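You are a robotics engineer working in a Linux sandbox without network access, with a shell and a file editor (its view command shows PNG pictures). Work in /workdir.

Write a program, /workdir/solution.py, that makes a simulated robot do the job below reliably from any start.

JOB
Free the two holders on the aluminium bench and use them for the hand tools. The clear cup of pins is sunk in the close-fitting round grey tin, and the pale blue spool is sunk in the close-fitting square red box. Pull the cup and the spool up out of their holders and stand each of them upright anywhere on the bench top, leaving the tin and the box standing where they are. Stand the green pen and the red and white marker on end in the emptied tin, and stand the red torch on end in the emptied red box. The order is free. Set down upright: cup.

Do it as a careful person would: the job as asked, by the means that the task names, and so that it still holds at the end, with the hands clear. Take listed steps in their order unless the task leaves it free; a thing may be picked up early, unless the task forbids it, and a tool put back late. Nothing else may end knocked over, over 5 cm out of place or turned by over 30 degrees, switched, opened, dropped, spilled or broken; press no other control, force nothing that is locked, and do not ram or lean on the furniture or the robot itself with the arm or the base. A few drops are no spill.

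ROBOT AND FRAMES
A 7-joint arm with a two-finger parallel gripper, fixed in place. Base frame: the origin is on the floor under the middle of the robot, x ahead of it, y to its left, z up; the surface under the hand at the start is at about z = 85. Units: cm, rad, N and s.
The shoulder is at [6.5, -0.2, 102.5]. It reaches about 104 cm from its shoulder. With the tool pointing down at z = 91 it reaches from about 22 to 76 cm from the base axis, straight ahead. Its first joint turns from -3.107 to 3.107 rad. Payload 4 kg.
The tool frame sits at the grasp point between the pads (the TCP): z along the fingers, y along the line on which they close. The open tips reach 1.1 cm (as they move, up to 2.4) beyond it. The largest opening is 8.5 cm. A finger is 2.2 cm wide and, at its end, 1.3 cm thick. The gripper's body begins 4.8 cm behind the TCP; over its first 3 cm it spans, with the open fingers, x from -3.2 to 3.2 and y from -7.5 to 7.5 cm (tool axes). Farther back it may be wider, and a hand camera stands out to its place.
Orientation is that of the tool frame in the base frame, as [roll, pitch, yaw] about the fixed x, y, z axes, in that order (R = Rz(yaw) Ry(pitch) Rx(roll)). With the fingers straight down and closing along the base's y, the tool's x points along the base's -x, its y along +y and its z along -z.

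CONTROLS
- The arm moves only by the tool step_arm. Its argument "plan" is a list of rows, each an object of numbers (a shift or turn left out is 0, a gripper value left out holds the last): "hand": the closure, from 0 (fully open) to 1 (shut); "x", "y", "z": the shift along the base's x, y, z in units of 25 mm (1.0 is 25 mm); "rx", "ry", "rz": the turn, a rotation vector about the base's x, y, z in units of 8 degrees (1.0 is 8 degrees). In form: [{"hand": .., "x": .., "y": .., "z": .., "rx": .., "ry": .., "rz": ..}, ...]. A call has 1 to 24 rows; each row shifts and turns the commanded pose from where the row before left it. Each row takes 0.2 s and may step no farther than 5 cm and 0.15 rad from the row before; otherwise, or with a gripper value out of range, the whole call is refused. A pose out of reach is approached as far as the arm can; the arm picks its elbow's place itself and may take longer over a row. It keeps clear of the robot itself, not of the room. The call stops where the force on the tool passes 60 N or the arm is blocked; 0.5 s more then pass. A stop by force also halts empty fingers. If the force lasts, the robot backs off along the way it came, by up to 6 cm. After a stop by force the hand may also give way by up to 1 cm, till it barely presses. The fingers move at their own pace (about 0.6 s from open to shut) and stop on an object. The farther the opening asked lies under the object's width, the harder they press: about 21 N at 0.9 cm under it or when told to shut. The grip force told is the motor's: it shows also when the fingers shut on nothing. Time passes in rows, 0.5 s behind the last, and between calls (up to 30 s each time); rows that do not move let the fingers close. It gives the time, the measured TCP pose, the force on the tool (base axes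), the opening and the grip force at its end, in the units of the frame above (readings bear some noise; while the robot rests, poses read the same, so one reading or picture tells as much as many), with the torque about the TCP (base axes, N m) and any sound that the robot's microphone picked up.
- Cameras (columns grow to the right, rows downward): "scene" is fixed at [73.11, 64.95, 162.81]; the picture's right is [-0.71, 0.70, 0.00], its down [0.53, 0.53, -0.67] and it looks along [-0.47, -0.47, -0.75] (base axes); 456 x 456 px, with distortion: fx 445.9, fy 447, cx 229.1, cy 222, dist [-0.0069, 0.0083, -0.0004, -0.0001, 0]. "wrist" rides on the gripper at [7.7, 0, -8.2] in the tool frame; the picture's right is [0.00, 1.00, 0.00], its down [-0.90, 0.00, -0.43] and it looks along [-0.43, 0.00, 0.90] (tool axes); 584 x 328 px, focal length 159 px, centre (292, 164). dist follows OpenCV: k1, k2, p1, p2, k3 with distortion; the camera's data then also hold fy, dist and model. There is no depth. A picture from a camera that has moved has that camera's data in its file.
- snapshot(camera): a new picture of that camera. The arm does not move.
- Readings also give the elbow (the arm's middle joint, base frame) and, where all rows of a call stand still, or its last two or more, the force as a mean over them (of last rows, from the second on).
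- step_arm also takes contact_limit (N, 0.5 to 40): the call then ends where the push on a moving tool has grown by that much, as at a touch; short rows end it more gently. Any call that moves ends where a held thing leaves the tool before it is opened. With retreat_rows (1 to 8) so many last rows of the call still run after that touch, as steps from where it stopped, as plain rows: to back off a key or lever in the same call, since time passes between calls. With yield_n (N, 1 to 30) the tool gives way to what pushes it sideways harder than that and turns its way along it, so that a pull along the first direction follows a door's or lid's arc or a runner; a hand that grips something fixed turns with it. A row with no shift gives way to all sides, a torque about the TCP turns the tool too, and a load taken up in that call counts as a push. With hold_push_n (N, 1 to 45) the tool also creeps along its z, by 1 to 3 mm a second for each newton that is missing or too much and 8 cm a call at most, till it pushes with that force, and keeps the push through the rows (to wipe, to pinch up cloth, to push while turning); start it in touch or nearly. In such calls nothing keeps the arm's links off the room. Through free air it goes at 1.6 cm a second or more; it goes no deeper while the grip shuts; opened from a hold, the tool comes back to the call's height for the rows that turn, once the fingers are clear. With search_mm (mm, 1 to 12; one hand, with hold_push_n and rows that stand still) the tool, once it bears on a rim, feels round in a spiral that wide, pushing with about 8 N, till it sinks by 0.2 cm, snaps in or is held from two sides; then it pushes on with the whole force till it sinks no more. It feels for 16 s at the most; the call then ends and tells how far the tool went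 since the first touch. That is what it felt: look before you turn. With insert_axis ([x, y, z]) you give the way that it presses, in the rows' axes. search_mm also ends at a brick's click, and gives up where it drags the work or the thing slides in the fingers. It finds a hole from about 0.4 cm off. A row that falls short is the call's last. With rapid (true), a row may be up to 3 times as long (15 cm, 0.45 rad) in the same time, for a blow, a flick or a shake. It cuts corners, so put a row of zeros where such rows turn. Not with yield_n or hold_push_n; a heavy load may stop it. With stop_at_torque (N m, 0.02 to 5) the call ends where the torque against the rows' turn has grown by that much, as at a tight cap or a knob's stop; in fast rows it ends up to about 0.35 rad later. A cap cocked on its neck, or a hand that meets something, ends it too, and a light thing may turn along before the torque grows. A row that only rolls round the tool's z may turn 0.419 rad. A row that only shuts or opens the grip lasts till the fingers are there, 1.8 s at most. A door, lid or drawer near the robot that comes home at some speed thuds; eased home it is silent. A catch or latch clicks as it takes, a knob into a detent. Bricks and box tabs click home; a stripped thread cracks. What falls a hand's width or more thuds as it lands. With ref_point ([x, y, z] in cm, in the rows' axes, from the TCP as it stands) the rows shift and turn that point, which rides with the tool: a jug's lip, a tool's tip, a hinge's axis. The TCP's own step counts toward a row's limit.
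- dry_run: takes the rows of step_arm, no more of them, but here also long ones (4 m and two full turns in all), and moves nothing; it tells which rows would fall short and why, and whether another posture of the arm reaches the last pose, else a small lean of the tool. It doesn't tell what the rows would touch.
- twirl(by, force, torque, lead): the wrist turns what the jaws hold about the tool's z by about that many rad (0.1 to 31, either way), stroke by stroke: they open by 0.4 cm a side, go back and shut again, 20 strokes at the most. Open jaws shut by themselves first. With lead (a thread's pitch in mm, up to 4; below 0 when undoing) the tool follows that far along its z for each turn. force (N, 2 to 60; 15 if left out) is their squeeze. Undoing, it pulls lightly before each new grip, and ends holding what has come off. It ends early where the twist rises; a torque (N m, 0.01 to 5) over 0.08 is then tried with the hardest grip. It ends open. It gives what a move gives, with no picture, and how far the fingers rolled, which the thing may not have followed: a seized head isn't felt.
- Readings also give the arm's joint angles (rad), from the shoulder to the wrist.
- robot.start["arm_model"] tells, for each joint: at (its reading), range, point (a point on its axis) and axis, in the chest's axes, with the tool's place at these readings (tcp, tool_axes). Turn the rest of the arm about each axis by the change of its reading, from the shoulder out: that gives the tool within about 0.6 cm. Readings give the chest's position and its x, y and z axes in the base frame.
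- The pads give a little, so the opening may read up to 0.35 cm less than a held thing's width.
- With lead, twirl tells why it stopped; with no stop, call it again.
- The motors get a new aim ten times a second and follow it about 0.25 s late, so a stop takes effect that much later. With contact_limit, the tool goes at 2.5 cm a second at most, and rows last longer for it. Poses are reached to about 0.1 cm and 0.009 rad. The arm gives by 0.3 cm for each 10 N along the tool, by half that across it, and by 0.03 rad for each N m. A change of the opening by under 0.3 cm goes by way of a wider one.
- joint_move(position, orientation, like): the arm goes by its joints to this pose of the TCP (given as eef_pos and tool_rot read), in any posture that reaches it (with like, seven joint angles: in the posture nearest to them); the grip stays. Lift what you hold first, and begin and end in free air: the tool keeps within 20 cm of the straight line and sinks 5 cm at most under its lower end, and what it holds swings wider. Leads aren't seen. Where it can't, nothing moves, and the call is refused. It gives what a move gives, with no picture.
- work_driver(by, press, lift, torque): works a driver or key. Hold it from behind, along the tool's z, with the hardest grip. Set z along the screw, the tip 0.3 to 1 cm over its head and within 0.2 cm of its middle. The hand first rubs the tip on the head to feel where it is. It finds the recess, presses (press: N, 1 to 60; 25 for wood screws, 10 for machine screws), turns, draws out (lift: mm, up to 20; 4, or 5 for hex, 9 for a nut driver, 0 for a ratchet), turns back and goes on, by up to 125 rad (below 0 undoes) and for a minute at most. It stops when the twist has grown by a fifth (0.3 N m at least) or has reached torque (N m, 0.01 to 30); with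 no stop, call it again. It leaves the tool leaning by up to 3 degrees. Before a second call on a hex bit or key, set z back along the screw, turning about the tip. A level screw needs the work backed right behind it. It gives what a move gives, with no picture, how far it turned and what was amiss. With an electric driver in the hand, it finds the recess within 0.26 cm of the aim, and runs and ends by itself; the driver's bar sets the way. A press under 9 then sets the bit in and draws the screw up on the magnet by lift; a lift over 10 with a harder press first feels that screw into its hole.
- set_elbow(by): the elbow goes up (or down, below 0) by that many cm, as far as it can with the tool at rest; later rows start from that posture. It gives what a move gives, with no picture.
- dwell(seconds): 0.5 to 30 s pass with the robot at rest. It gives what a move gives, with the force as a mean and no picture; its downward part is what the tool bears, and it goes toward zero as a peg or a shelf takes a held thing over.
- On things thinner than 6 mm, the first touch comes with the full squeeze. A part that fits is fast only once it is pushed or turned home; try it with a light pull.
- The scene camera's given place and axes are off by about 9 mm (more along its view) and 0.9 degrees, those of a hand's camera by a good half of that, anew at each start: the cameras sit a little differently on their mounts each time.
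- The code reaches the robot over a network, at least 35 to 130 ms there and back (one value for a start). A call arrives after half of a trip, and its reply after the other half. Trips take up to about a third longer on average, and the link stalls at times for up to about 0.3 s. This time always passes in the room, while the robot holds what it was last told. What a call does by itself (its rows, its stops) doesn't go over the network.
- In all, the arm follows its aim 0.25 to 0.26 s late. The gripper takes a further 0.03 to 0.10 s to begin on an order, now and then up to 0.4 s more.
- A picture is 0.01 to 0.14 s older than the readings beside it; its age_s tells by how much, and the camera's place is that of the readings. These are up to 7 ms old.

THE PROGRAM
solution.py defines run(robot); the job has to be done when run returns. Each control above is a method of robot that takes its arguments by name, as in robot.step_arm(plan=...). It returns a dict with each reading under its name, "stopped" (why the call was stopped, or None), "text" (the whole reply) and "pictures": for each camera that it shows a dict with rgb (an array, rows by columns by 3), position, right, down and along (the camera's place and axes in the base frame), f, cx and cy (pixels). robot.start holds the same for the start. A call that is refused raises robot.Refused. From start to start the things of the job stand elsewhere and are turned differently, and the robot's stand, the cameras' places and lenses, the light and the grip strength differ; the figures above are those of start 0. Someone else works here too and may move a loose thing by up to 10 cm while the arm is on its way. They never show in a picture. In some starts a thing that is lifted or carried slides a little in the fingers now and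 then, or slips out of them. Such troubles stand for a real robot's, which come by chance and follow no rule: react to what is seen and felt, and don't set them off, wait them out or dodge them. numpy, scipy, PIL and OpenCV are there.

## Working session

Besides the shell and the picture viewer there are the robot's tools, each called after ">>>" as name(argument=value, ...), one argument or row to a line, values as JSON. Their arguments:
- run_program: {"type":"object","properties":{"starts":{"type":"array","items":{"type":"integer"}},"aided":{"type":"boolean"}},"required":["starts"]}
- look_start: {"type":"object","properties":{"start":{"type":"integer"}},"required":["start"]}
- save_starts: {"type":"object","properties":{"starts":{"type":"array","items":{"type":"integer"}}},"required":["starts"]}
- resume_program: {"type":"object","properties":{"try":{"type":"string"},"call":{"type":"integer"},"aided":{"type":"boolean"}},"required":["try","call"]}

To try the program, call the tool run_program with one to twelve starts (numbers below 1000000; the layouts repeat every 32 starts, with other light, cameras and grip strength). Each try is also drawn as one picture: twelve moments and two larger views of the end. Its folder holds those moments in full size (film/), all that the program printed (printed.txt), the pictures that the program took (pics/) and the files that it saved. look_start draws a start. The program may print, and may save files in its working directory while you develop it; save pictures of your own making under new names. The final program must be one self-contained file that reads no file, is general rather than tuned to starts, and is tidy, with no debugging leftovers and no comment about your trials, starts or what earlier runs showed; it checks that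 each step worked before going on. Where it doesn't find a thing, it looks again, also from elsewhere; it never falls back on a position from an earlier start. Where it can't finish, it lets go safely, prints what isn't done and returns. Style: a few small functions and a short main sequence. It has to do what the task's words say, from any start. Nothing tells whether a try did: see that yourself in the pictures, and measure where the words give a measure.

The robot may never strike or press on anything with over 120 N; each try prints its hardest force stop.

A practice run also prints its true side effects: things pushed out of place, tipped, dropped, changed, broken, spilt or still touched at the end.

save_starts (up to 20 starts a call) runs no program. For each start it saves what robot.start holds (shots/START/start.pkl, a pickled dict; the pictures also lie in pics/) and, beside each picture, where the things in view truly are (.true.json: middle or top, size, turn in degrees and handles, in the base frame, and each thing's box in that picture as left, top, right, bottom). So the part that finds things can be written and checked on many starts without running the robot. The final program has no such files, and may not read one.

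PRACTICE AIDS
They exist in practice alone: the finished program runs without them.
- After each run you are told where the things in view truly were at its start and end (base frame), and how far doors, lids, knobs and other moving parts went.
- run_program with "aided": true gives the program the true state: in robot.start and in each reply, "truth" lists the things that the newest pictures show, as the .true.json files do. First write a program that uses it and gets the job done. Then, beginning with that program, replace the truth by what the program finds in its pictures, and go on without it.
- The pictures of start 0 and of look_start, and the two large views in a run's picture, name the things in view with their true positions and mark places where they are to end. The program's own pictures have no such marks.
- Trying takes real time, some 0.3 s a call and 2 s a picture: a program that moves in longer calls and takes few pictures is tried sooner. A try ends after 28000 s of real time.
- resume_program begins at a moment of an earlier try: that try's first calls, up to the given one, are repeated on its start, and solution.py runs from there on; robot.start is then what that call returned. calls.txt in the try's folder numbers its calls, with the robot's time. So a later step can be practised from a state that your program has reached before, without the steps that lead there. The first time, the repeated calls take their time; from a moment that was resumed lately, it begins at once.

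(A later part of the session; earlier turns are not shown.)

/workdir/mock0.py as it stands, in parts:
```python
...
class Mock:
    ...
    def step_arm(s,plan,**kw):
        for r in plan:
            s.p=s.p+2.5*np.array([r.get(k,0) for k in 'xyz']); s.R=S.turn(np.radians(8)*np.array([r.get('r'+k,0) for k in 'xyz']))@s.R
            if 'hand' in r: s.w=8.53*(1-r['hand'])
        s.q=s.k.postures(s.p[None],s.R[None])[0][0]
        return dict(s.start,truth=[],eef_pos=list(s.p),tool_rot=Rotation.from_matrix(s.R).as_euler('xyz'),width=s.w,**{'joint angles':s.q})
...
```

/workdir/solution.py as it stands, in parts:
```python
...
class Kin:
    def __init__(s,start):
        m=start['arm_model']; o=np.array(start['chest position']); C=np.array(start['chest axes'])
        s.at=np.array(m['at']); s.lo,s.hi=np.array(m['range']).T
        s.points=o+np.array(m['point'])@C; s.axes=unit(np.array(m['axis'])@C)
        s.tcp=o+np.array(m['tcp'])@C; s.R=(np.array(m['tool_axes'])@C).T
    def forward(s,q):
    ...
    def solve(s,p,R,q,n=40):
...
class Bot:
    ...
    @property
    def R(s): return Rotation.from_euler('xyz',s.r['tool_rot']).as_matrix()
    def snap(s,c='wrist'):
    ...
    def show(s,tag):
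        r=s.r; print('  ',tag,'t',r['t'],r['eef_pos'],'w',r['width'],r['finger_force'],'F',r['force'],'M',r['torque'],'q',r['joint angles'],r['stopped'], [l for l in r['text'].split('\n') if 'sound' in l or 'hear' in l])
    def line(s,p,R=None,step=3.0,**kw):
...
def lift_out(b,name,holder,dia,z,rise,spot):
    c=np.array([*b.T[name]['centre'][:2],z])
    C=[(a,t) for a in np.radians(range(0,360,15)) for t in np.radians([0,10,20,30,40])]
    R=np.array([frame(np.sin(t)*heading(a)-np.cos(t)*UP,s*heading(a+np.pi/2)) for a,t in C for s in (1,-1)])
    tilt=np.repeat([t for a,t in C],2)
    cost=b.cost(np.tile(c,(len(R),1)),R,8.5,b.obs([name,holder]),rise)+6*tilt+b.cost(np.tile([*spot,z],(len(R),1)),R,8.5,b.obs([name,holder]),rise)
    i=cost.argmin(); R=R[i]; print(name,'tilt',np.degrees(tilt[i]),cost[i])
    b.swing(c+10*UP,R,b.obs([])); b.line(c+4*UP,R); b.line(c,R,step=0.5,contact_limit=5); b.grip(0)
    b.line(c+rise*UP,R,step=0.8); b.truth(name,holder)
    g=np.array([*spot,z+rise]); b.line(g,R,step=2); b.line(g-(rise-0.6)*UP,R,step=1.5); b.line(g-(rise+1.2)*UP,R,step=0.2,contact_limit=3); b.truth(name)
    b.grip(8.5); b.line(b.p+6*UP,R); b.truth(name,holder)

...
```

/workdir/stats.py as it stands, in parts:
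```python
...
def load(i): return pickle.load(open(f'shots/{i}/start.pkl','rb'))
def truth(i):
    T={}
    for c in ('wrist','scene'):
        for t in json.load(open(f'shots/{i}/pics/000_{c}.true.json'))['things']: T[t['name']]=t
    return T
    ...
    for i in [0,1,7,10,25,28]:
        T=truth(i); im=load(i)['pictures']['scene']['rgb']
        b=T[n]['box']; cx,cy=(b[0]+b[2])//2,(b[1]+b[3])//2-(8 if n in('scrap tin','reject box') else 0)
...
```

View /workdir/pics/z.png

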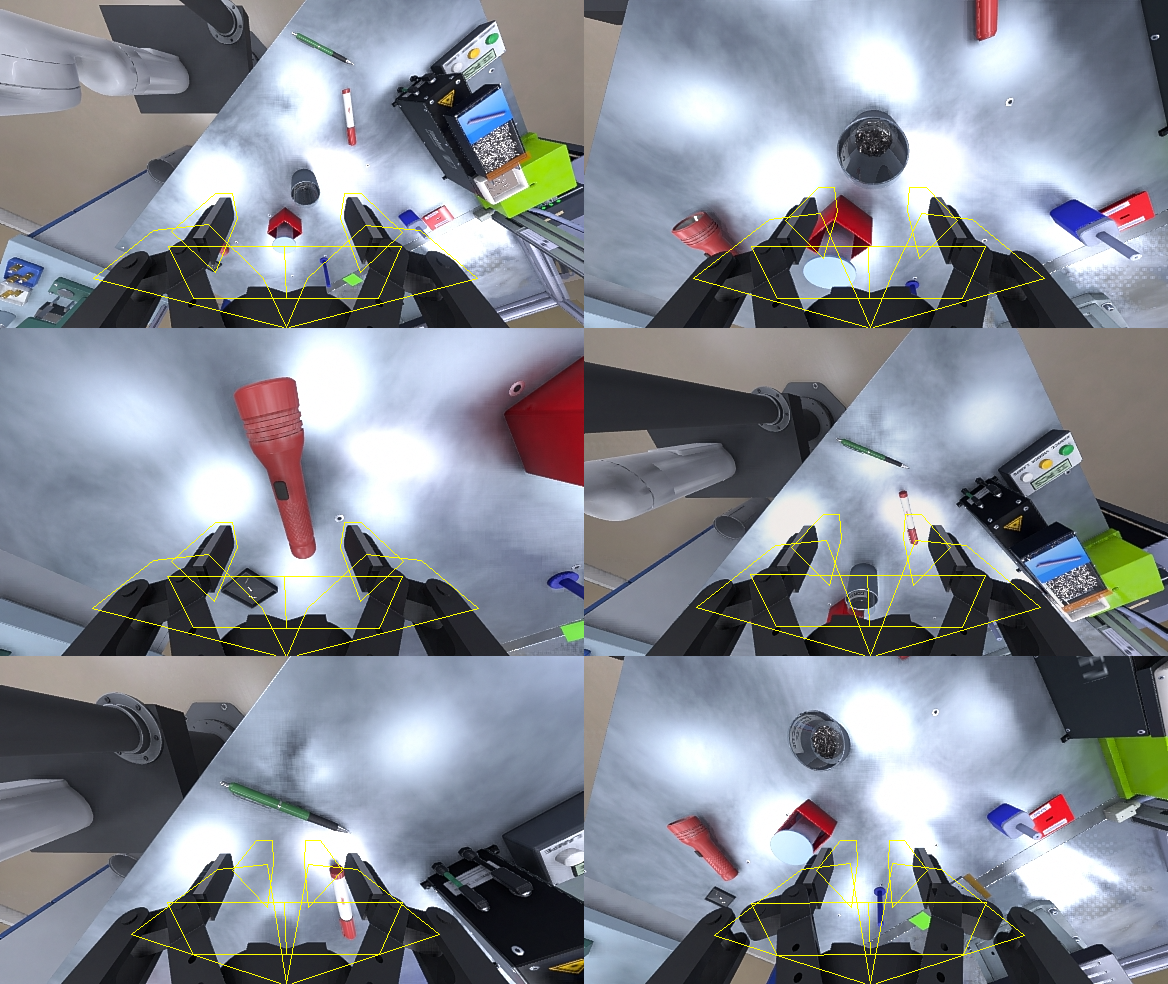

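```bash
cd /workdir && cat > core.py <<'E'
"""Free the tin and the box, then stand the hand tools on end in them.

Things are found by fitting their outlines to the pictures. Each grasp is chosen
among many by the strain on the joints and the room around the hand.
Units: cm and rad, in the base frame.
"""
from collections import namedtuple

import cv2
import numpy as np
from scipy.ndimage import map_coordinates
from scipy.spatial import cKDTree
from scipy.spatial.transform import Rotation

BENCH = 85.0
FLOOR = BENCH + 0.4  # the inside bottom of a holder
OPEN = 8.53
UP = np.array([0.0, 0.0, 1.0])
SHOULDER = np.array([6.5, 0.0, 102.5])
AROUND = np.radians(np.arange(0, 360, 15))


class Setback(Exception):
    """A step did not go as planned."""


# ---------------------------------------------------------------- geometry

def norm(v):
    return np.linalg.norm(v, axis=-1)


def unit(v):
    return v / norm(v)[..., None]


def ramp(x, low, high):
    return np.clip((x - low) / (high - low), 0, 1)


def heading(angle):
    return np.stack([np.cos(angle), np.sin(angle), np.zeros_like(angle)], -1)


def azimuth(p):
    return np.arctan2(p[..., 1] - SHOULDER[1], p[..., 0] - SHOULDER[0])


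def level(pose, z):
    """The points at height z over poses (x, y, ...)."""
    return np.concatenate([pose[..., :2], np.full_like(pose[..., :1], z)], -1)


def frame(y, z):
    return np.stack([np.cross(y, z), y, z], -1)


def pointing(yaw, tilt):
    """Hand orientations: fingers down, tipped towards yaw, with the camera on that side."""
    tilt = np.asarray(tilt)[..., None]
    return frame(heading(yaw - np.pi / 2), np.sin(tilt) * heading(yaw) - np.cos(tilt) * UP)


def tube(foot, axis, length, radius):
    """Points on a cylinder's wall."""
    side = unit(np.cross(axis, [0.6, 0.5, 0.4]))
    ring = radius * heading(AROUND)[:, :2] @ [side, np.cross(axis, side)]
    return (foot + np.linspace(0, length, int(length) + 2)[:, None, None] * axis + ring).reshape(-1, 3)


def bench_grid(step, z):
    x, y = np.meshgrid(np.arange(-25, 100, step), np.arange(-45, 95, step))
    points = np.stack([x, y, np.full(x.shape, z)], -1).reshape(-1, 3)
    return points[abs(norm(points[:, :2] - SHOULDER[:2]) - 50) < 40]


# ---------------------------------------------------------------- seeing

class View:
    """A picture as colour maps that can be read at points in space."""

    def __init__(self, picture, shift=np.zeros(3), on_wrist=False):
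        self.axes = np.array([picture["right"], picture["down"], picture["along"]])
        self.position = picture["position"] + shift @ self.axes
        self.focal = np.array([picture["f"], picture.get("fy", picture["f"])])
        self.centre = np.array([picture["cx"], picture["cy"]]) - 0.5
        self.dist = picture.get("dist", (0, 0))
        rgb = picture["rgb"].astype(np.float32) + 8
        r, g, b = np.moveaxis(rgb, -1, 0)
        value, grey = rgb.max(-1), np.log(rgb.mean(-1))
        solid = (value < 0.45 * np.percentile(value, 70)) | (rgb.min(-1) < 0.55 * value)
        solid = cv2.morphologyEx(solid.astype(np.float32), cv2.MORPH_CLOSE, np.ones((9, 9)))
        rough = cv2.morphologyEx(cv2.GaussianBlur(grey, (0, 0), 1), cv2.MORPH_GRADIENT, np.ones((3, 3)))
        tint = np.log(b / r)
        bare = (solid == 0) & (rough < 0.15) & (tint > -0.08)
        v, u = (np.indices(grey.shape) - self.centre[::-1, None, None]) / self.focal[0]
        hidden = np.where(on_wrist & (v > 0.1 + 0.5 * np.maximum(abs(u) - 0.55, 0)), np.nan, 0)
        self.maps = {
            "red": ramp(1 - np.maximum(g, b) / r, 0.15, 0.45),
            "green": ramp(1 - np.maximum(r, b) / g, 0.03, 0.22),
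            "blue": tint.clip(0) / 0.1,
            "dark": -grey / 0.3,
            "black": -value.clip(50, 170) / 70,
            "solid": solid + hidden,
            "bare": bare + hidden,
        }

    def read(self, colour, points):
        """The map's values at the points, NaN where they are out of sight."""
        ray = (points - self.position) @ self.axes.T
        uv = ray[..., :2] / np.maximum(ray[..., 2:], 1e-3)
        r2 = np.minimum((uv * uv).sum(-1, keepdims=True), 1)
        uv = self.centre + self.focal * uv * (1 + self.dist[0] * r2 + self.dist[1] * r2 * r2)
        return map_coordinates(self.maps[colour], [uv[..., 1], uv[..., 0]], order=1, cval=np.nan)

    def contrast(self, colour, inner, outer):
        return np.nan_to_num(np.clip(self.read(colour, inner) - self.read(colour, outer), -1, 1))

    def blur(self, points, slack):
        """How far to either side of an edge to read, in cm."""
        return np.maximum(1.1 * norm(points - self.position) / self.focal[0], slack)[..., None]


class Upright:
    """A thing of upright outlines (colour, half width, foot, top, square). Pose: x, y, yaw."""

    def __init__(self, name, *outlines):
        self.name, self.outlines = name, outlines
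        self.top = BENCH + max(outline[3] for outline in outlines)
        self.yaws = AROUND[:6] if outlines[0][4] else AROUND[:1]

    @staticmethod
    def rim(poses, half, square):
        """Points round the outline on the bench, and their outward normals."""
        if square:
            normal = heading(poses[:, 2:] + np.repeat(AROUND[::6], 8))
            offset = normal + np.tile(np.linspace(-0.85, 0.85, 8), 4)[:, None] * np.cross(UP, normal)
        else:
            normal = offset = heading(np.linspace(0, 2 * np.pi, 32, endpoint=False))
        return level(poses, BENCH)[:, None] + half * offset, normal

    def score(self, view, poses, slack):
        scores = []
        for colour, half, foot, top, square in self.outlines:
            points, normal = self.rim(poses, half, square)
            to_camera = view.position - points
            facing = (to_camera * normal).sum(-1) / norm(to_camera[..., :2]).clip(5)
            far_side = facing < 0 if square else ramp(facing, 0.3, -0.3)
            points = points + (foot + (top - foot) * far_side)[..., None] * UP
            gap = view.blur(points, slack) * normal
            scores.append(view.contrast(colour, points - gap, points + gap).mean(1))
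        return np.mean(scores, 0)

    def guesses(self, views, points):
        return np.c_[np.repeat(points[:, :2], len(self.yaws), 0), np.tile(self.yaws, len(points))]

    def cloud(self, pose):
        return np.vstack([self.rim(pose[None], half, square)[0][0] + z * UP
                          for _, half, _, top, square in self.outlines for z in np.linspace(0, top, 7)])


class Tool:
    """A rod of coloured bands (colour, from, to, radius), measured from the end it is to stand on.

    Its pose when lying is x and y of its middle and the yaw from that end to the other.
    """

    yaws = np.radians(np.arange(0, 360, 7.5))

    def __init__(self, name, length, width, grasp, bands, slope=0.0):
        self.name, self.length, self.width, self.grasp = name, length, width, grasp
        self.bands, self.slope = bands, slope
        self.radius = max(band[3] for band in bands)

    def lying(self, poses):
        """The foot and the axis of the tool as it lies on the bench."""
        axis = unit(heading(poses[..., 2]) + self.slope * UP)
        return level(poses - axis * self.length / 2, BENCH + self.radius - 2.5 * self.slope), axis

    def match(self, view, foot, axis, slack):
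        middle = foot + axis * self.length / 2
        ray = unit(middle - view.position)
        sine = norm(np.cross(axis, ray)).clip(0.3)[:, None]
        side, gap = np.cross(axis, ray) / sine, view.blur(middle, slack)
        scores, weights = [], []
        for colour, start, end, radius in self.bands:
            spine = foot + np.linspace(start, end, int(end - start) + 3)[1:-1, None, None] * axis
            left, right = (view.contrast(colour, spine + k * (radius - gap).clip(0), spine + k * (radius + gap))
                           for k in (side, -side))
            scores.append((np.minimum(left, right) / 2 + (left + right) / 4).mean(0))
            weights.append(np.sqrt(end - start))
            inside = np.minimum(gap / sine, (end - start) / 2)
            outside = (gap + radius * abs((axis * ray).sum(-1, keepdims=True))) / sine
            for at, k in ((start, -1), (end, 1)):
                if colour == "green" or (colour == "red" and (not self.slope or at in (0, self.length))):
                    scores.append(view.contrast(colour, foot + (at - k * inside) * axis, foot + (at + k * outside) * axis))
                    weights.append(0.5)
        return np.average(scores, 0, weights)

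    def score(self, view, poses, slack):
        return self.match(view, *self.lying(poses), slack)

    def guesses(self, views, points):
        colour, start, end, _ = self.bands[0]
        tinted = np.nan_to_num([view.read(colour, level(points, BENCH + self.radius)) for view in views]) > 0.4
        points = points[tinted.sum(0) >= min(len(views), 2)]
        yaws = np.tile(self.yaws, len(points))
        middles = np.repeat(points, len(self.yaws), 0) + (self.length - start - end) / 2 * heading(yaws)
        return np.c_[middles[:, :2], yaws]

    def cloud(self, pose):
        return tube(*self.lying(pose), self.length, self.radius)


def climb(score, x, spread, rounds=9, count=150):
    """Improve x by ever narrower random sampling; returns it with its score."""
    random = np.random.default_rng(0)
    for k in range(rounds):
        tries = x + random.normal(size=(count, len(x))) * spread * 0.7 ** k
        tries[0] = x
        x = tries[np.argsort(-score(tries))[:6]].mean(0)
    return x, score(x[None])[0]


def best_fit(score, guesses, spread):
    """Refine the three most promising guesses that lie apart, and keep the best."""
    rough, fits = score(guesses, 0.5), []
    for _ in range(3):
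        guess = guesses[rough.argmax()]
        x, _ = climb(lambda tries: score(tries, 0.4), guess, spread, 4, 80)
        fits.append(climb(lambda tries: score(tries, 0), x, 0.6 * spread))
        rough[norm(guesses[:, :2] - guess[:2]) < 2] = -9
    return max(fits, key=lambda fit: fit[1])


def find(thing, views, near=None, within=14):
    """The thing's pose by the two views that show it best, or None."""
    def score(poses, slack):
        return np.sort([thing.score(view, poses, slack) for view in views], 0)[-2:].mean(0)

    points = bench_grid(0.7, BENCH)
    if near is not None:
        points = points[norm(points[:, :2] - near[:2]) < within]
    guesses = thing.guesses(views, points)
    if not len(guesses):
        return None
    pose, fit = best_fit(score, guesses, np.array([0.5, 0.5, 0.08]))
    return pose if fit > 0.45 else None


def camera_shift(picture, p, R):
    """How far the wrist camera sits off its stated place, from the edges of the open fingertips."""
    y = OPEN / 2
    edges = [((0.94, y + 0.1, 1.1), (0.94, y + 0.55, 1.1), (0.8, 0, 0.6), 8),
             ((0.94, y, 1.1), (-0.94, y, 1.1), (0, -1, 0), 6),
             ((-0.94, y, 1.1), (-0.94, y, -2.4), (0, -1, 0), 10),
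             ((0.94, y + 0.79, 1.1), (0.94, y + 0.79, 0.4), (0, 1, 0), 2)]
    points = np.vstack([np.linspace(a, b, n + 2)[1:-1] for a, b, _, n in edges])
    normals = np.vstack([[normal] * n for _, _, normal, n in edges])
    points, normals = (np.vstack([v, v * [1, -1, 1]]) @ R.T for v in (points, normals))
    view = View(picture)

    def score(shifts, gaps):
        at = p + points - (shifts @ view.axes)[:, None]
        return np.mean([view.contrast("black", at - gap * normals, at + gap * normals) for gap in gaps], (0, 2))

    shift, _ = climb(lambda x: score(x, (0.15, 0.3, 0.5)), np.zeros(3), np.array([0.5, 0.5, 1.0]), 8, 600)
    return climb(lambda x: score(x, (0.05, 0.1)), shift, np.array([0.08, 0.08, 0.16]), 8)


# ---------------------------------------------------------------- the things

TIN_WALL = ("dark", 3.73, 0, 7.0, False)
BOX_WALL = ("red", 3.9, 0, 5.7, True)
TIN = Upright("tin", TIN_WALL)
BOX = Upright("box", BOX_WALL)
FULL_BOX = Upright("box", BOX_WALL, ("blue", 3.4, 9.6, 9.9, False))
TORCH = Tool("torch", 16.7, 2.95, 10.0, [("red", 0, 3.95, 2.2), ("red", 5.95, 16.7, 1.45)], slope=-0.06)
MARKER = Tool("marker", 13.5, 1.8, 10.5, [("red", 9.05, 13.5, 0.9), ("red", 0, 0.85, 0.82)])
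PEN = Tool("pen", 14.2, 1.05, 10.8, [("green", 1.0, 9.1, 0.5), ("dark", 9.1, 12.4, 0.5)])

Filling = namedtuple("Filling", "name width height grasp full holder")
CUP = Filling("cup", 6.15, 8.5, 8.8, TIN, TIN)
SPOOL = Filling("spool", 6.8, 9.5, 8.6, FULL_BOX, BOX)

# A tool's foot goes `ahead` of the holder's middle, seen from the hand, and its top leans away by `lean`.
Berth = namedtuple("Berth", "tool holder ahead lean")
BERTHS = (Berth(TORCH, BOX, 0.0, 0.0), Berth(PEN, TIN, 1.3, 0.21), Berth(MARKER, TIN, -1.3, 0.0))


class Bench:
    """What is known to stand on the bench: the job's things, and clutter carved out of the pictures."""

    def __init__(self):
        self.poses, self.clouds = {}, {"robot": tube(level(SHOULDER, 75), UP, 33, 5.5)}
        self.cells = bench_grid(1.25, BENCH)
        self.voxels = self.cells[:, None] + np.arange(0.5, 20, 1.5)[:, None] * UP
        self.solid = np.zeros(self.voxels.shape[:2], int)
        self.empty = np.zeros(self.voxels.shape[:2], bool)
        self.bare = np.zeros(len(self.cells), bool)
        self.ours = np.zeros(len(self.cells), bool)

    def carve(self, view):
        seen = view.read("solid", self.voxels)
        self.solid += seen > 0.5
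        self.empty |= seen < 0.5
        self.bare |= view.read("bare", self.cells) > 0.9

    def note(self, name, cloud, pose=None):
        self.clouds[name], self.poses[name] = cloud, pose
        self.ours |= cKDTree(cloud[:, :2]).query(self.cells[:, :2])[0] < 3.8

    def obstacles(self, *left_out):
        stacked = np.logical_and.accumulate((self.solid > 1) & ~self.empty, 1) & ~self.ours[:, None]
        return cKDTree(np.vstack([self.voxels[stacked]] + [c for n, c in self.clouds.items() if n not in left_out]))

    def free_spots(self, place):
        """Spots round a holder's place, with a cost for clutter and for being in the way later."""
        spots = np.vstack([place + distance * heading(AROUND) for distance in (12, 14.5, 17, 20)])
        room = cKDTree(self.cells[~self.bare, :2]).query(spots[:, :2])[0]
        cost = 40 * ramp(room, 7, 3) + 0.08 * norm(spots - place)
        for name, cloud in self.clouds.items():
            gap = cKDTree(cloud[:, :2]).query(spots[:, :2])[0]
            cost += 40 * ramp(gap, 7, 4) + (1 if name in ("tin", "box", "cup") else 6) * ramp(gap, 18, 6) ** 2
        for holder in (TIN, BOX):
            way = np.linspace(self.poses[holder.name][:2], SHOULDER[:2], 30)
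            cost += 4 * ramp(cKDTree(way).query(spots[:, :2])[0], 18, 6)
        return spots, cost


# ---------------------------------------------------------------- the arm

class Arm:
    """The arm's kinematics, for many postures at once."""

    def __init__(self, start):
        model, origin, chest = start["arm_model"], np.array(start["chest position"]), np.array(start["chest axes"])
        self.at = np.array(model["at"])
        self.low, self.high = np.array(model["range"]).T
        self.points, self.axes = origin + model["point"] @ chest, unit(model["axis"] @ chest)
        self.tcp, self.tool = origin + model["tcp"] @ chest, (model["tool_axes"] @ chest).T

    def forward(self, q):
        """The hand's poses and the Jacobians (lengths in units of 30 cm)."""
        R, shift, points, axes = np.tile(np.eye(3), (len(q), 1, 1)), 0, [], []
        for angle, point, axis in zip((q - self.at).T[..., None, None], self.points, self.axes):
            points.append(R @ point + shift)
            axes.append(R @ axis)
            K = np.cross(np.eye(3), axis)
            R = R @ (np.eye(3) + np.sin(angle) * K + (1 - np.cos(angle)) * (K @ K))
            shift = points[-1] - R @ point
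        p = R @ self.tcp + shift
        return p, R @ self.tool, np.concatenate([np.cross(axes, p - points) / 30, axes], 2).transpose(1, 2, 0)

    def postures(self, p, R):
        """Elbow-up joint angles for the poses, and how near each comes to a limit."""
        q = np.tile([0, 0.5, 0, 1.4, 0, 1.1, 0], (len(p), 1))
        q[:, 0] = azimuth(p - 31 * R[:, :, 2])
        roll = self.forward(q)[1].transpose(0, 2, 1) @ R
        q[:, 6] = np.arctan2(roll[:, 0, 1] - roll[:, 1, 0], roll[:, 0, 0] + roll[:, 1, 1])
        for k in range(32):
            now_p, now_R, J = self.forward(q)
            error = np.c_[(p - now_p) / 30, np.cross(now_R, R, axis=1).sum(2) / 2][..., None]
            pull = (-0.3 * (k < 25) * q * np.eye(7)[2])[..., None]
            Jt = J.transpose(0, 2, 1)
            step = (pull + Jt @ np.linalg.solve(J @ Jt + 1e-3 * np.eye(6), error - J @ pull))[..., 0]
            q = (q + step / np.maximum(1, 2 * abs(step).max(1, keepdims=True)) + np.pi) % (2 * np.pi) - np.pi
            q[:, 3] = q[:, 3].clip(0.1, 2.9)
        margin = np.minimum(q - self.low - 0.2 * np.eye(7)[3], self.high - q)
        strain = (((0.35 - margin).clip(0) / 0.2) ** 2).sum(1) + 0.2 * q[:, 4] ** 2 + ramp(abs(q[:, 5]), 0.35, 0) ** 2
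        return q, np.where((norm(error[..., 0]) < 0.005) & (margin.min(1) > 0), strain, 1000)


def finger_reach(width):
    """How far the fingertips reach beyond the TCP."""
    return np.interp(width, [2.1, 4.25, 6.1, 8.5], [2.42, 2.2, 1.88, 1.07])


def hand_balls(width):
    """Balls (x, y, z, radius) in the tool frame that fill the wrist, the camera and, last, the fingers."""
    wrist = [(0, 0, z, 4.7) for z in (-13, -18, -24, -31)] + [(0, 0, -8.5, 3.8), (8.2, 0, -9.3, 3.0)]
    side = np.array([(6.5, 2.5, -17, 3.0), (0, 0.15 * width + 4.2, -6.3, 2.2), (0, width / 2 + 1.7, -2.5, 1.8),
                     (0, width / 2 + 0.6, finger_reach(width) - 1.3, 1.2)])
    return np.vstack([wrist, np.stack([side, side * [1, -1, 1, 1]], 1).reshape(-1, 4)])


def gaps(p, R, balls, obstacles):
    """The room round each ball at each pose; the bench counts for all but the fingers and what they hold."""
    centres = p[:, None] + balls[:, :3] @ R.transpose(0, 2, 1)
    room = obstacles.query(centres, distance_upper_bound=10)[0].clip(0, 10)
    room[:, :10] = np.minimum(room, centres[..., 2] - BENCH + 0.5)[:, :10]
    return room - balls[:, 3]


def raised(p, R, height):
    """The poses lifted by that much, and drawn in where the arm would come to be stretched out."""
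    wrist = p + height * UP - 31 * R[..., 2] - SHOULDER
    excess = norm(wrist[..., :2]) - np.sqrt(71 ** 2 - wrist[..., 2] ** 2)
    return p + height * UP - excess.clip(0, height / 2)[..., None] * unit(wrist * [1, 1, 0])


class Hand:
    """The robot's moves and looks."""

    def __init__(self, robot):
        self.robot, self.reading = robot, robot.start
        self.arm, self.bench = Arm(robot.start), Bench()
        self.load = np.zeros((0, 4))  # balls that fill the thing held
        self.shift, self.shift_fit = np.zeros(3), 0

    @property
    def p(self):
        return np.array(self.reading["eef_pos"])

    @property
    def R(self):
        return Rotation.from_euler("xyz", self.reading["tool_rot"]).as_matrix()

    @property
    def width(self):
        return self.reading["width"]

    def look(self, camera="wrist"):
        picture = self.robot.snapshot(camera=camera)["pictures"][camera]
        if camera != "wrist":
            return View(picture)
        if self.width > OPEN - 0.15 and self.shift_fit < 0.9:
            shift, fit = camera_shift(picture, self.p, self.R)
            if fit > self.shift_fit:
                self.shift, self.shift_fit = shift, fit
        view = View(picture, self.shift, on_wrist=True)
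        if not len(self.load):
            self.bench.carve(view)
        return view

    def grip(self, width):
        self.reading = self.robot.step_arm(plan=[{"hand": 1 - width / OPEN}])
        self.load = self.load[:0]

    def follow(self, ps, Rs, step=4.5, touch=None):
        """Go through the poses; with touch (N), stop at a contact and tell whether there was one."""
        ps, Rs = np.vstack([self.p, ps]), np.concatenate([[self.R], Rs])
        turns = Rotation.from_matrix(Rs[1:] @ Rs[:-1].transpose(0, 2, 1)).as_rotvec()
        rows = []
        for shift, turn in zip(np.diff(ps, axis=0), turns):
            count = int(max(norm(shift) / step, norm(turn) / 0.14)) + 1
            values = np.r_[shift / 2.5, turn / np.radians(8)] / count
            rows += [dict(zip(("x", "y", "z", "rx", "ry", "rz"), values.tolist()))] * count
        for first in range(0, len(rows), 24):
            self.reading = self.robot.step_arm(plan=rows[first:first + 24], **({"contact_limit": touch} if touch else {}))
            if len(self.load) and self.width < 0.4:
                self.load = self.load[:0]
                raise Setback("it slipped out of the fingers")
            if self.reading["stopped"]:
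                break
        if touch and self.reading["stopped"]:
            return True
        if norm(self.p - ps[-1]) > 1.5:
            raise Setback("the arm fell short")
        return False

    def line(self, p, R=None, **options):
        return self.follow([p], [self.R if R is None else R], **options)

    def swing(self, p, R):
        """Go to a pose by the joints, arching over whatever is in the way."""
        t = np.linspace(0, 1, 25)
        q = np.linspace(self.reading["joint angles"], self.arm.postures(p[None], R[None])[0][0], len(t))
        balls, obstacles = np.vstack([hand_balls(self.width), self.load]), self.bench.obstacles()

        def arched(lift):
            return self.arm.forward(q - np.outer(lift, np.eye(7)[1]))[:2]

        lift = np.zeros(len(t))
        room = gaps(*arched(lift), balls, obstacles).min(1)
        wanted = np.minimum(4, np.minimum(room[0] + 15 * t, room[-1] + 15 * (1 - t))) - 0.01
        for _ in range(15):
            lift += 0.03 * (gaps(*arched(lift), balls, obstacles).min(1) < wanted)
        ps, Rs = arched((lift - abs(t[:, None] - t)).max(1))
        travel = norm(np.diff(ps, axis=0)).sum() / 4 + abs(q[-1] - q[0]).max() / 0.13
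        keep = np.unique(np.linspace(0, len(t) - 1, int(travel) + 2).astype(int))[1:]
        self.follow(np.vstack([ps[keep], p]), np.concatenate([Rs[keep], [R]]))

    def cost(self, p, R, balls, obstacles, rise):
        """How awkward each pose is, with the way down to it: strain on the joints and lack of room."""
        cost = self.arm.postures(p, R)[1] + self.arm.postures(raised(p, R, rise), R)[1]
        room = np.min([gaps(p + height * UP, R, balls, obstacles) for height in (0, rise / 2, rise)], 0)
        return cost + (((3 - room).clip(0) / 1.5) ** 3).sum(1)

    def survey(self, height=118, swerve=0.0):
        """Views of the bench from three places above it."""
        self.grip(OPEN)
        stations = [(1.4 + swerve, 34), (0.7 + swerve, 50), (swerve, 40)]
        views = []
        for yaw, distance in stations[::1 if azimuth(self.p) > 0.7 else -1]:
            self.swing(level(SHOULDER + distance * heading(yaw), height), pointing(yaw, 0.2))
            views.append(self.look())
        return views

    def note(self, thing, pose):
        if pose is not None:
            self.bench.note(thing.name, thing.cloud(pose), pose)
        return pose

    def search(self, thing):
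        """Look for a thing all over the bench, from one set of places after another."""
        for views in (self.survey, lambda: [self.look("scene")], lambda: self.survey(112, -0.35)):
            pose = self.note(thing, find(thing, views()))
            if pose is not None:
                return pose
        raise Setback(f"the {thing.name} was not found")


# ---------------------------------------------------------------- the steps

def agree(thing, a, b, within):
    turned = isinstance(thing, Tool) and norm(heading(a[2]) - heading(b[2])) > 0.2
    return norm(a[:2] - b[:2]) < within and not turned


def reach_for(hand, thing, grasps, costs, opening):
    """Come down to the best grasp, looking twice on the way and starting over if the thing has moved."""
    pose = hand.bench.poses.get(thing.name)
    for _ in range(6):
        if pose is None:
            pose = hand.search(thing)
        cost = costs(pose)
        choice = cost.argmin()
        p, R = (option[choice] for option in grasps(pose))
        hand.swing(raised(p, R, 12), R)
        hand.grip(OPEN)
        expected, pose = pose, hand.note(thing, find(thing, [hand.look()], pose))
        if pose is None or not agree(thing, pose, expected, 2.5):
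            continue
        p, R = (option[choice] for option in grasps(pose))
        hand.grip(opening)
        if hand.line(p + 4.5 * UP, R, touch=8):
            raise Setback("the hand met something on its way down")
        expected, pose = pose, hand.note(thing, find(thing, [hand.look()], pose))
        if pose is not None and agree(thing, pose, expected, 1.2):
            p, R = (option[choice] for option in grasps(pose))
            hand.line(p + 3 * UP, R)
            hand.line(p, R, step=0.3, touch=5)
            if hand.p[2] > p[2] + 0.6:
                raise Setback("the fingers met something")
            return pose
        hand.line(raised(p, R, 12))
    raise Setback(f"the {thing.name} could not be reached")


def close_on(hand, thing, load):
    hand.grip(0)
    if abs(hand.width - thing.width) > 0.55:
        hand.grip(min(thing.width + 2.5, OPEN))
        raise Setback("the fingers did not close on it")
    hand.load = load


def lower(hand, p, R, early):
    """Lower what is held towards p until it bears; tells how far above p that was."""
    hand.line(p + early * UP, R, step=1.5)
    if not hand.line(p - 1.5 * UP, R, step=0.2, touch=3):
        raise Setback("nothing was felt under it")
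    return hand.p[2] - p[2]


def free_holder(hand, filling):
    """Pull the cup or the spool out of its holder and stand it on a bare spot of the bench."""
    bench, holder, balls = hand.bench, filling.holder, hand_balls(OPEN)
    rise = holder.top - FLOOR + 3
    yaws, tilts = (a.ravel() for a in np.meshgrid(AROUND, np.radians([0, 10, 20, 30, 40])))
    Rs = pointing(yaws, tilts)
    Rs, tilts = np.concatenate([Rs, Rs * [-1, -1, 1]]), np.tile(tilts, 2)

    def grasps(pose):
        return np.tile(level(pose, FLOOR + filling.grasp), (len(Rs), 1)), Rs

    def costs(pose):
        return hand.cost(*grasps(pose), balls, bench.obstacles(holder.name), rise) + 8 * tilts

    pose = reach_for(hand, filling.full, grasps, costs, OPEN)
    place, p, R = level(pose, BENCH), hand.p, hand.R
    spots, cost = bench.free_spots(place)
    turned = Rotation.from_rotvec(np.outer(azimuth(spots) - azimuth(place), UP)).as_matrix() @ R
    targets = level(spots, p[2] - (FLOOR - BENCH))
    best = np.argmin(cost + hand.cost(targets, turned, balls, bench.obstacles(), rise))
    close_on(hand, filling, np.array([[*(R.T @ (place + 3 * UP - p)), 3.5]]))
    hand.line(p + rise * UP, step=0.8)
    hand.note(holder, pose)
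    hand.line(targets[best] + (rise + 0.4) * UP, turned[best], step=2)
    lower(hand, targets[best], turned[best], 3)
    bench.note(filling.name, tube(spots[best], UP, filling.height, filling.width / 2))
    hand.grip(OPEN)
    hand.line(hand.p + 5 * UP, step=1.5)
    hand.line(raised(hand.p, hand.R, 6))
    hand.note(holder, find(holder, [hand.look()], pose, 3))


def in_hand(tool, p, R, pose):
    """The foot and axis of a lying tool in the hand's frame, once the fingers have centred it."""
    foot, axis = tool.lying(pose)
    return (foot - p) @ R * [1, 0, 1], unit(axis @ R * [1, 0, 1])


def tool_balls(tool, foot, axis):
    return np.c_[foot + np.linspace(0, tool.length, 8)[:, None] * axis, np.full(8, tool.radius)]


def standing_poses(hand, berth, foot, axis):
    """Hand poses, from all sides, that stand the held tool in its holder, and their costs."""
    ahead = heading(AROUND)
    upright = np.cos(berth.lean) * UP + np.sin(berth.lean) * ahead
    Rs = frame(upright, unit(ahead - np.tan(berth.lean) * UP)) @ frame(axis, unit(UP - axis[2] * axis)).T
    ps = level(hand.bench.poses[berth.holder.name], FLOOR) + berth.ahead * ahead - Rs @ foot
    balls, obstacles = hand_balls(berth.tool.width + 2), hand.bench.obstacles(berth.tool.name)
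    backed_off = gaps(ps - 7 * Rs[:, :, 2], Rs, balls, obstacles)
    cost = hand.cost(ps, Rs, np.vstack([balls, tool_balls(berth.tool, foot, axis)[::2]]), obstacles, 10)
    return ps, Rs, cost + (((2 - backed_off).clip(0) / 1.5) ** 3).sum(1)


def pick_up(hand, berth):
    """Take a lying tool near its top end; returns its foot and axis in the hand's frame."""
    tool, opening = berth.tool, berth.tool.width + 2.5
    tilts = np.radians([0, 10, 20, 30] * 2)
    sides = np.repeat([[1, 1, 1], [-1, -1, 1]], 4, 0)[:, None]

    def grasps(pose):
        foot, axis = tool.lying(pose)
        Rs = pointing(np.full(8, pose[2] + np.pi), tilts) * sides
        point = foot + tool.grasp * axis
        above = BENCH + 0.12 + finger_reach(tool.width) * np.cos(tilts) + 1.1 * np.sin(tilts) - point[2]
        return point - Rs[:, :, 2] * (above.clip(0.3) / np.cos(tilts))[:, None], Rs

    def costs(pose):
        ps, Rs = grasps(pose)
        later = [standing_poses(hand, berth, *in_hand(tool, p, R, pose))[2].min() for p, R in zip(ps, Rs)]
        return hand.cost(ps, Rs, hand_balls(opening), hand.bench.obstacles(tool.name), 8) + later

    pose = reach_for(hand, tool, grasps, costs, opening)
    foot, axis = in_hand(tool, hand.p, hand.R, pose)
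    close_on(hand, tool, tool_balls(tool, foot, axis))
    del hand.bench.clouds[tool.name], hand.bench.poses[tool.name]
    hand.line(raised(hand.p, hand.R, 5), step=1)
    return foot, axis


def find_standing(hand, berth, views):
    """Look for the tool on end in its holder; notes how it stands and tells whether it is there."""
    tool, floor = berth.tool, level(hand.bench.poses[berth.holder.name], FLOOR)
    depth, room = berth.holder.top - FLOOR, 3.9 - tool.radius

    def stance(x):
        """x: the offsets from the holder's middle at the rim and at the foot."""
        foot = floor + level(x[..., 2:], 0)
        return foot, unit(floor + level(x, depth) - foot)

    def score(x, slack):
        outside = (norm(x.reshape(-1, 2, 2)) - room).clip(0).sum(1)
        return np.max([tool.match(view, *stance(x), slack) for view in views], 0) - outside

    guesses = np.random.default_rng(0).uniform(-room, room, (6000, 4))
    x, fit = best_fit(score, guesses, np.full(4, 0.4))
    if fit > 0.3:
        hand.bench.note(tool.name, tube(*stance(x), tool.length, tool.radius))
    return fit > 0.3


def stand_tool(hand, berth):
    """Pick a tool up, turn it on end, lower it into its holder and let go."""
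    tool = berth.tool
    foot, axis = pick_up(hand, berth)
    ps, Rs, cost = standing_poses(hand, berth, foot, axis)
    p, R = ps[cost.argmin()], Rs[cost.argmin()]
    rise = berth.holder.top - FLOOR + 3.5
    hand.swing(p + rise * UP, R)
    hand.line(p + rise * UP, R)
    if hand.line(p + 3 * UP, R, step=0.4, touch=3):
        raise Setback("it met the rim")
    lower(hand, p, R, 3)
    hand.grip(tool.width + 2)
    hand.line(hand.p - 7 * R[:, 2], step=1.5)
    hand.line(raised(hand.p, R, 9))
    hand.grip(OPEN)
    if not find_standing(hand, berth, [hand.look()]):
        raise Setback(f"it was not seen standing in the {berth.holder.name}")


def attempt(hand, step, item, name):
    """Do a step, starting it over after a setback; tells whether it was done."""
    for _ in range(4):
        try:
            step(hand, item)
            return True
        except (Setback, hand.robot.Refused) as setback:
            print(f"{name}: {setback}")
            hand.robot.dwell(seconds=2)
            hand.line(raised(hand.p, hand.R, 10))
    print(f"Not done: {name}")
    return False


def run(robot):
    hand = Hand(robot)
    views = [hand.look()] + hand.survey()
    for thing in (TIN, FULL_BOX, TORCH, PEN, MARKER):
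        hand.note(thing, find(thing, views))
    freed = [filling.holder for filling in (CUP, SPOOL) if attempt(hand, free_holder, filling, filling.name)]
    for berth in BERTHS:
        if berth.holder in freed:
            attempt(hand, stand_tool, berth, berth.tool.name)
E
cat > dbg.py <<'E'


# ================================================================ development wrapper
import pickle as _pk, time as _tm, traceback as _tb
_L = open('log.txt', 'w'); _D = {'looks': [], 'finds': []}; _T = {}; _last = {}
_N = dict(tin='scrap tin', box='reject box', torch='torch', pen='pen', marker='marker pen', cup='pin cup', spool='sleeving spool')
def _log(*a): print(*a, file=_L, flush=True)
def _r(x, n=1): return np.round(np.asarray(x, float), n).tolist()
class _Spy:
    def __init__(s, robot): s.r = robot; s.start = robot.start; s.Refused = robot.Refused; s.now = robot.start; s.up(robot.start); _D['start'] = {k: v for k, v in robot.start.items() if k != 'pictures'}
    def up(s, r):
        for t in r.get('truth', []): _T[t['name']] = t
    def snapshot(s, camera):
        r = s.r.snapshot(camera=camera); s.up(r); pic = dict(r['pictures'][camera]); pic['rgb'] = cv2.imencode('.png', pic['rgb'])[1]
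        _D['looks'].append(dict(camera=camera, pic=pic, truth=dict(_T), fresh=[t['name'] for t in r.get('truth', [])], reading={k: v for k, v in s.now.items() if k not in ('pictures', 'truth', 'text')}))
        return r
    def __getattr__(s, n):
        def f(**k):
            r = getattr(s.r, n)(**k); s.now = r
            snd = [l for l in r['text'].split('\n') if 'sound' in l or 'hear' in l]
            what = 'grip %.2f' % k['plan'][0]['hand'] if 'plan' in k and 'hand' in k['plan'][0] else '%s %d' % (n[:4], len(k.get('plan', [])))
            _log('    ', what, 't%.0f' % r['t'], _r(r['eef_pos']), 'w', r['width'], 'F', _r(r['force'], 0), 'q', _r(r['joint angles']), (r['stopped'] or '')[:60], *snd)
            return r
        return f
def _wrap(name, after, owner=None):
    f = getattr(owner, name) if owner else globals()[name]
    def g(*a, **k):
        r = f(*a, **k); after(r, *a, **k); return r
    setattr(owner, name, g) if owner else globals().__setitem__(name, g)
def _truth(*names):
    for n in names:
        t = _T.get(_N[n])
        if t: _log('  TRUTH', n, t['centre'], 'yaw', t['yaw'], 'tilt', t['tilt'], 'z', t['foot_top_z'])
def _found(r, thing, views, near=None, within=0):
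    t = _T.get(_N[thing.name]); x, fit = _last.pop('fit', (np.zeros(3), -1)); e = ''
    if t:
        m = 90 if thing.name == 'box' else 360
        e = 'err %s %.0f' % (_r(x[:2] - t['centre'][:2], 2), 0 if thing.name == 'tin' else (np.degrees(x[2]) - t['yaw'] - 180 * (thing.name in ('torch', 'pen')) + m / 2) % m - m / 2)
    _log('  FIND', thing.name, 'look', len(_D['looks']) - 1, 'n', len(views), _r(x), 'fit %.2f' % fit, e, 'NONE' if r is None else '')
    _D['finds'].append((thing.name, len(getattr(thing, 'outlines', ())), len(_D['looks']) - 1, len(views), near))
def _stood(r, hand, berth, views):
    _log('  STAND', berth.tool.name, 'look', len(_D['looks']) - 1, _r(_last['fit'][0]), 'fit %.2f' % _last['fit'][1], r); _truth(berth.tool.name, berth.holder.name)
def _swung(r, hand, p, R):
    if len(hand.load) > 1 and _T:
        hand.robot.snapshot('scene'); hand.robot.snapshot('wrist'); t = _T[_N[_last['tool']]]
        _log('  INHAND', _last['tool'], 'look', len(_D['looks']) - 1, 'off', _r((np.array(t['centre']) - hand.p) @ hand.R - hand.load[:, :3].mean(0), 2), 'tilt', t['tilt'], 'z', t['foot_top_z'], 'exp foot z %.1f' % (hand.p + hand.R @ hand.load[0, :3])[2])
        _D['looks'][-1]['load'] = hand.load
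_wrap('best_fit', lambda r, *a: _last.update(fit=r)); _wrap('find', _found); _wrap('find_standing', _stood)
_wrap('camera_shift', lambda r, *a: _log('  CAL', _r(r[0], 2), '%.2f' % r[1]))
_wrap('close_on', lambda r, hand, thing, load: (_last.update(tool=thing.name), _log('  HELD', thing.name, hand.width, 'tilt %.0f' % np.degrees(np.arccos(-hand.R[2, 2])))))
_wrap('lower', lambda r, *a: _log('  LOWER %.2f' % r))
_wrap('free_holder', lambda r, hand, f: _truth(f.name, f.holder.name))
_wrap('swing', _swung, Hand)
_run = run; _print = print
def print(*a, **k):
    _print(*a, **k)
    if 'file' not in k: _print('  PRINT', *a, file=_L, flush=True)
def run(robot):
    t0 = _tm.process_time()
    try: _run(_Spy(robot))
    except Exception: _log(_tb.format_exc()); raise
    finally: _log('  CPU %.0f' % (_tm.process_time() - t0)); _pk.dump(_D, open('log.pkl', 'wb'))
E
cat core.py dbg.py > solution.py; wc -l core.py
cat > t4.py <<'E'
from core import *
from stats import load,truth
import time
s=load(0); arm=Arm(s)
p,R,J=arm.forward(np.array([s['joint angles']])); print(p,s['eef_pos'],R.round(2))
for yaw,d in [(1.4,34),(0.7,50),(0,40)]:
    q,c=arm.postures(level(SHOULDER+d*heading(yaw),118)[None],pointing(yaw,0.2)[None]); print(q.round(2),c)
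print(pointing(0.,0.2).round(2))
N=dict(tin='scrap tin', box='reject box', torch='torch', pen='pen', marker='marker pen')
for i in range(0,40,1):
    s=load(i); T=truth(i); v=View(s['pictures']['scene']); out='%2d'%i; t0=time.time()
    for th in (TIN,FULL_BOX,TORCH,MARKER,PEN):
        x=find(th,[v]); t=T[N[th.name]]; m=90 if th.name=='box' else 360
        out+=' |  none' if x is None else ' |%5.1f %5.1f %4.0f %.2f'%(*(x[:2]-t['centre'][:2]),0 if th is TIN else (np.degrees(x[2])-t['yaw']-180*(th in (TORCH,PEN))+m/2)%m-m/2,th.score(v,x[None],0)[0])
    if i%4==0 or 'none' in out: print(out,'%.1fs'%(time.time()-t0))
E
python t4.py
```

```text
710 core.py
Still running in the background as job /tmp/bash_jobs.1000/84e027b25c95 (pid 1996).
```

```bash
cat /tmp/bash_jobs.1000/84e027b25c95/stdout /tmp/bash_jobs.1000/84e027b25c95/stderr; ps aux | grep t4 | head -3; kill -- -$(cat /tmp/bash_jobs.1000/84e027b25c95/pid); cd /workdir; cat > t5.py <<'E'
from core import *
from stats import load,truth
import time
s=load(0); t0=time.time(); v=View(s['pictures']['scene']); print(time.time()-t0)
for th in (TIN,FULL_BOX,TORCH,MARKER,PEN):
    t0=time.time(); x=find(th,[v]); print(th.name,x,time.time()-t0,len(th.guesses([v],bench_grid(0.7,BENCH))),flush=True)
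E
timeout 120 python t5.py
```

```text
710 core.py
root       355  0.0  0.0      0     0 ?        I<   06:58   0:00 [kworker/R-ext4-rsv-conversion]
root       366  0.0  0.0      0     0 ?        I<   06:58   0:00 [kworker/R-ext4-rsv-conversion]
0.07553482055664062
tin [32.60622899 35.51345806 -0.07645585] 1.1796884536743164 28974
box [48.2229407  29.73159056  0.79093502] 14.390994787216187 173844
torch [54.50988191  5.54183084  0.20923123] 0.599024772644043 11616
marker [14.40975868 46.10445804  0.27118698] 0.38878512382507324 12384
pen [ 0.76289624 38.86113021  1.1279647 ] 0.27359604835510254 672
```

```bash
cd /workdir && python - <<'E'
s=open('core.py').read()
s=s.replace('''    def guesses(self, views, points):
        return np.c_[np.repeat(points[:, :2], len(self.yaws), 0), np.tile(self.yaws, len(points))]
''','''    def guesses(self, views, points):
        colour, _, _, top, _ = self.outlines[0]
        middles, ring = (points + top / 2 * UP)[:, None], heading(AROUND[::3])
        blob = sum(view.contrast(colour, middles + 3 * ring, middles + 7.5 * ring).mean(1) for view in views)
        points = points[np.argsort(-blob)[:1000]]
        return np.c_[np.repeat(points[:, :2], len(self.yaws), 0), np.tile(self.yaws, len(points))]
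''')
open('core.py','w').write(s)
E
timeout 500 python -u t4.py
```

```text
[[ 17.42545106  33.40337639 116.99413257]] [17.41, 33.34, 116.95] [[[-1. -0.  0.]
  [-0.  1.  0.]
  [-0.  0. -1.]]]
[[ 1.38 -0.08 -0.    1.52 -0.    1.49  0.02]] [4.1424397e-06]
[[ 0.69  0.32  0.    1.06 -0.    1.56  0.01]] [9.71533816e-07]
[[-0.    0.08 -0.    1.37 -0.    1.49  0.  ]] [1.71383255e-07]
[[ 0.98  0.    0.2 ]
 [ 0.   -1.    0.  ]
 [ 0.2   0.   -0.98]]
 0 | -1.0  -1.6    0 1.00 | -0.9  -1.8    0 0.67 | -1.1  -2.2    1 0.85 | -1.6  -1.4   -0 0.80 | -1.2  -1.3  177 0.73 2.2s
 3 | -0.6  -1.1    0 0.88 |  none | -0.5  -0.8    1 0.70 | -0.6  -1.0   -1 0.87 | -0.8  -0.7  178 0.59 2.6s
 4 | -0.7   0.8    0 0.98 | -0.4   0.6   -3 0.74 | -1.3   0.6    0 0.78 | -0.6   3.2   -1 0.75 | -1.5   2.5  180 0.92 1.9s
 6 | -2.5   1.2    0 1.00 |  none | -2.2   1.2    2 0.80 | -3.1   1.6   -0 0.86 | -2.8   1.2  179 0.72 2.0s
 8 | -1.4  -1.9    0 0.66 |  none | -0.7  -1.6    1 0.64 | 45.7  -4.7  107 0.51 |  0.0  -2.3  180 0.63 1.9s
12 | -2.1  -1.0    0 0.98 | -1.7  -1.1   -1 0.62 | -1.6  -1.0    2 0.76 | -2.6  -1.3    2 0.86 | -2.1  -1.2 -179 0.85 1.4s
14 | -1.4  -0.7    0 0.89 |  none | -1.5  -0.4    1 0.70 | -1.9  -0.6   -1 0.86 | -1.8  -0.4  175 0.59 1.5s
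16 |  1.2  -2.1    0 0.92 |  1.7  -2.3    0 0.60 |  2.0  -3.2   -0 0.85 |  1.2  -2.0   -1 0.88 |  1.1  -1.5  179 0.67 1.8s
19 | -0.9   0.3    0 0.77 |  none | -0.7   0.2    0 0.54 | -0.5   0.1    0 0.85 | -0.4   0.3  179 0.83 1.7s
20 |  0.5   0.6    0 0.94 |  0.9   0.5    1 0.73 |  0.5   0.6   -1 0.83 |  0.7   0.3   -1 0.86 |  0.6   0.7  180 0.93 1.8s
24 | -2.0  -0.3    0 1.00 | -1.5  -0.1   -0 0.65 | -2.2  -0.8    1 0.74 | -2.5   0.1    0 0.79 | -2.3   0.3 -180 0.85 1.7s
28 |  1.6   1.1    0 0.65 |  none |  2.1   1.8    1 0.69 |  2.0   1.7    1 0.93 |  1.6   1.5  179 0.85 1.8s
32 | -0.3   0.9    0 1.00 | -0.5   1.1   -4 0.66 | -0.7   1.5    0 0.63 | -0.1   1.1   -1 0.85 | -0.1   1.1  180 0.87 2.4s
36 |  0.8   0.6    0 0.82 |  0.9   0.2    2 0.56 | -0.0   0.6    0 0.71 |  0.9   1.7   -2 0.86 |  0.6   1.4  180 0.93 2.4s
37 | -0.7   0.2    0 0.64 |  none | -0.7   1.5    1 0.61 | -0.1  -0.6   -0 0.88 |  0.5  -0.5  180 0.83 2.2s
```

```bash
cd /workdir && sed -i "s/thing.name in ('torch', 'pen')/thing.name == 'torch'/" dbg.py && sed -i 's/th in (TORCH,PEN)/th is TORCH/' t4.py && cat core.py dbg.py > solution.py
```

```text
(no output)
```

>>> run_program(
  starts=[0],
  aided=true,
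)

```text
start 0: the program ran to its end; ended at 334 s after 165 calls; force stops 0; side effects: none; picture: runs/009_start0/film.png
truly, at the start (base frame, cm): pin cup middle [33.6, 37.1, 89.7], turned -45.0 degrees; aluminium bench top top [47.0, 36.9, 85.0], turned -45.0 degrees; sleeving spool middle [49.1, 31.5, 90.1], turned -45.0 degrees; marker pen middle [16.0, 47.5, 85.9], turned 16.0 degrees; scrap tin middle [33.6, 37.1, 88.5], turned -45.0 degrees; pen middle [2.0, 40.2, 85.5], turned 68.0 degrees; torch middle [55.6, 7.7, 87.2], turned -169.0 degrees; reject box middle [49.1, 31.5, 87.9], turned -45.0 degrees; hopper lid middle [16.8, 68.2, 99.0], turned to -0.0 degrees (shut 0.0, open 112.0)
truly, at the end (base frame, cm): pin cup middle [38.7, 56.5, 89.3], turned -38.0 degrees; aluminium bench top top [47.0, 36.9, 85.0], turned -45.0 degrees; sleeving spool middle [53.4, 47.9, 89.7], turned -36.0 degrees; marker pen middle [25.3, 41.9, 85.9], turned -28.0 degrees; scrap tin middle [35.1, 36.3, 88.5], turned -45.0 degrees; pen middle [37.7, 34.9, 92.3], turned -19.0 degrees; torch middle [48.5, 31.9, 93.6], turned -35.0 degrees; reject box middle [49.1, 31.5, 87.9], turned -45.0 degrees; hopper lid middle [16.8, 68.2, 99.0], turned to -0.0 degrees (shut 0.0, open 112.0)
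truly, parts that move: hopper lid turns from 0 (shut) to 112 (open) degrees: -0 at the start, -0 to -0 on the way, -0 at the end; backlight button slides from 0 (shut) to 4 (open) mm: -0 at the start, -0 to -0 on the way, -0 at the end; shake button slides from 0 (shut) to 4 (open) mm: -0 at the start, -0 to -0 on the way, -0 at the end; feed button slides from 0 (shut) to 4 (open) mm: -0 at the start, -0 to -0 on the way, -0 at the end
torch: nothing was felt under it
torch: the torch was not found
torch: the torch was not found
torch: the torch was not found
Not done: torch
```

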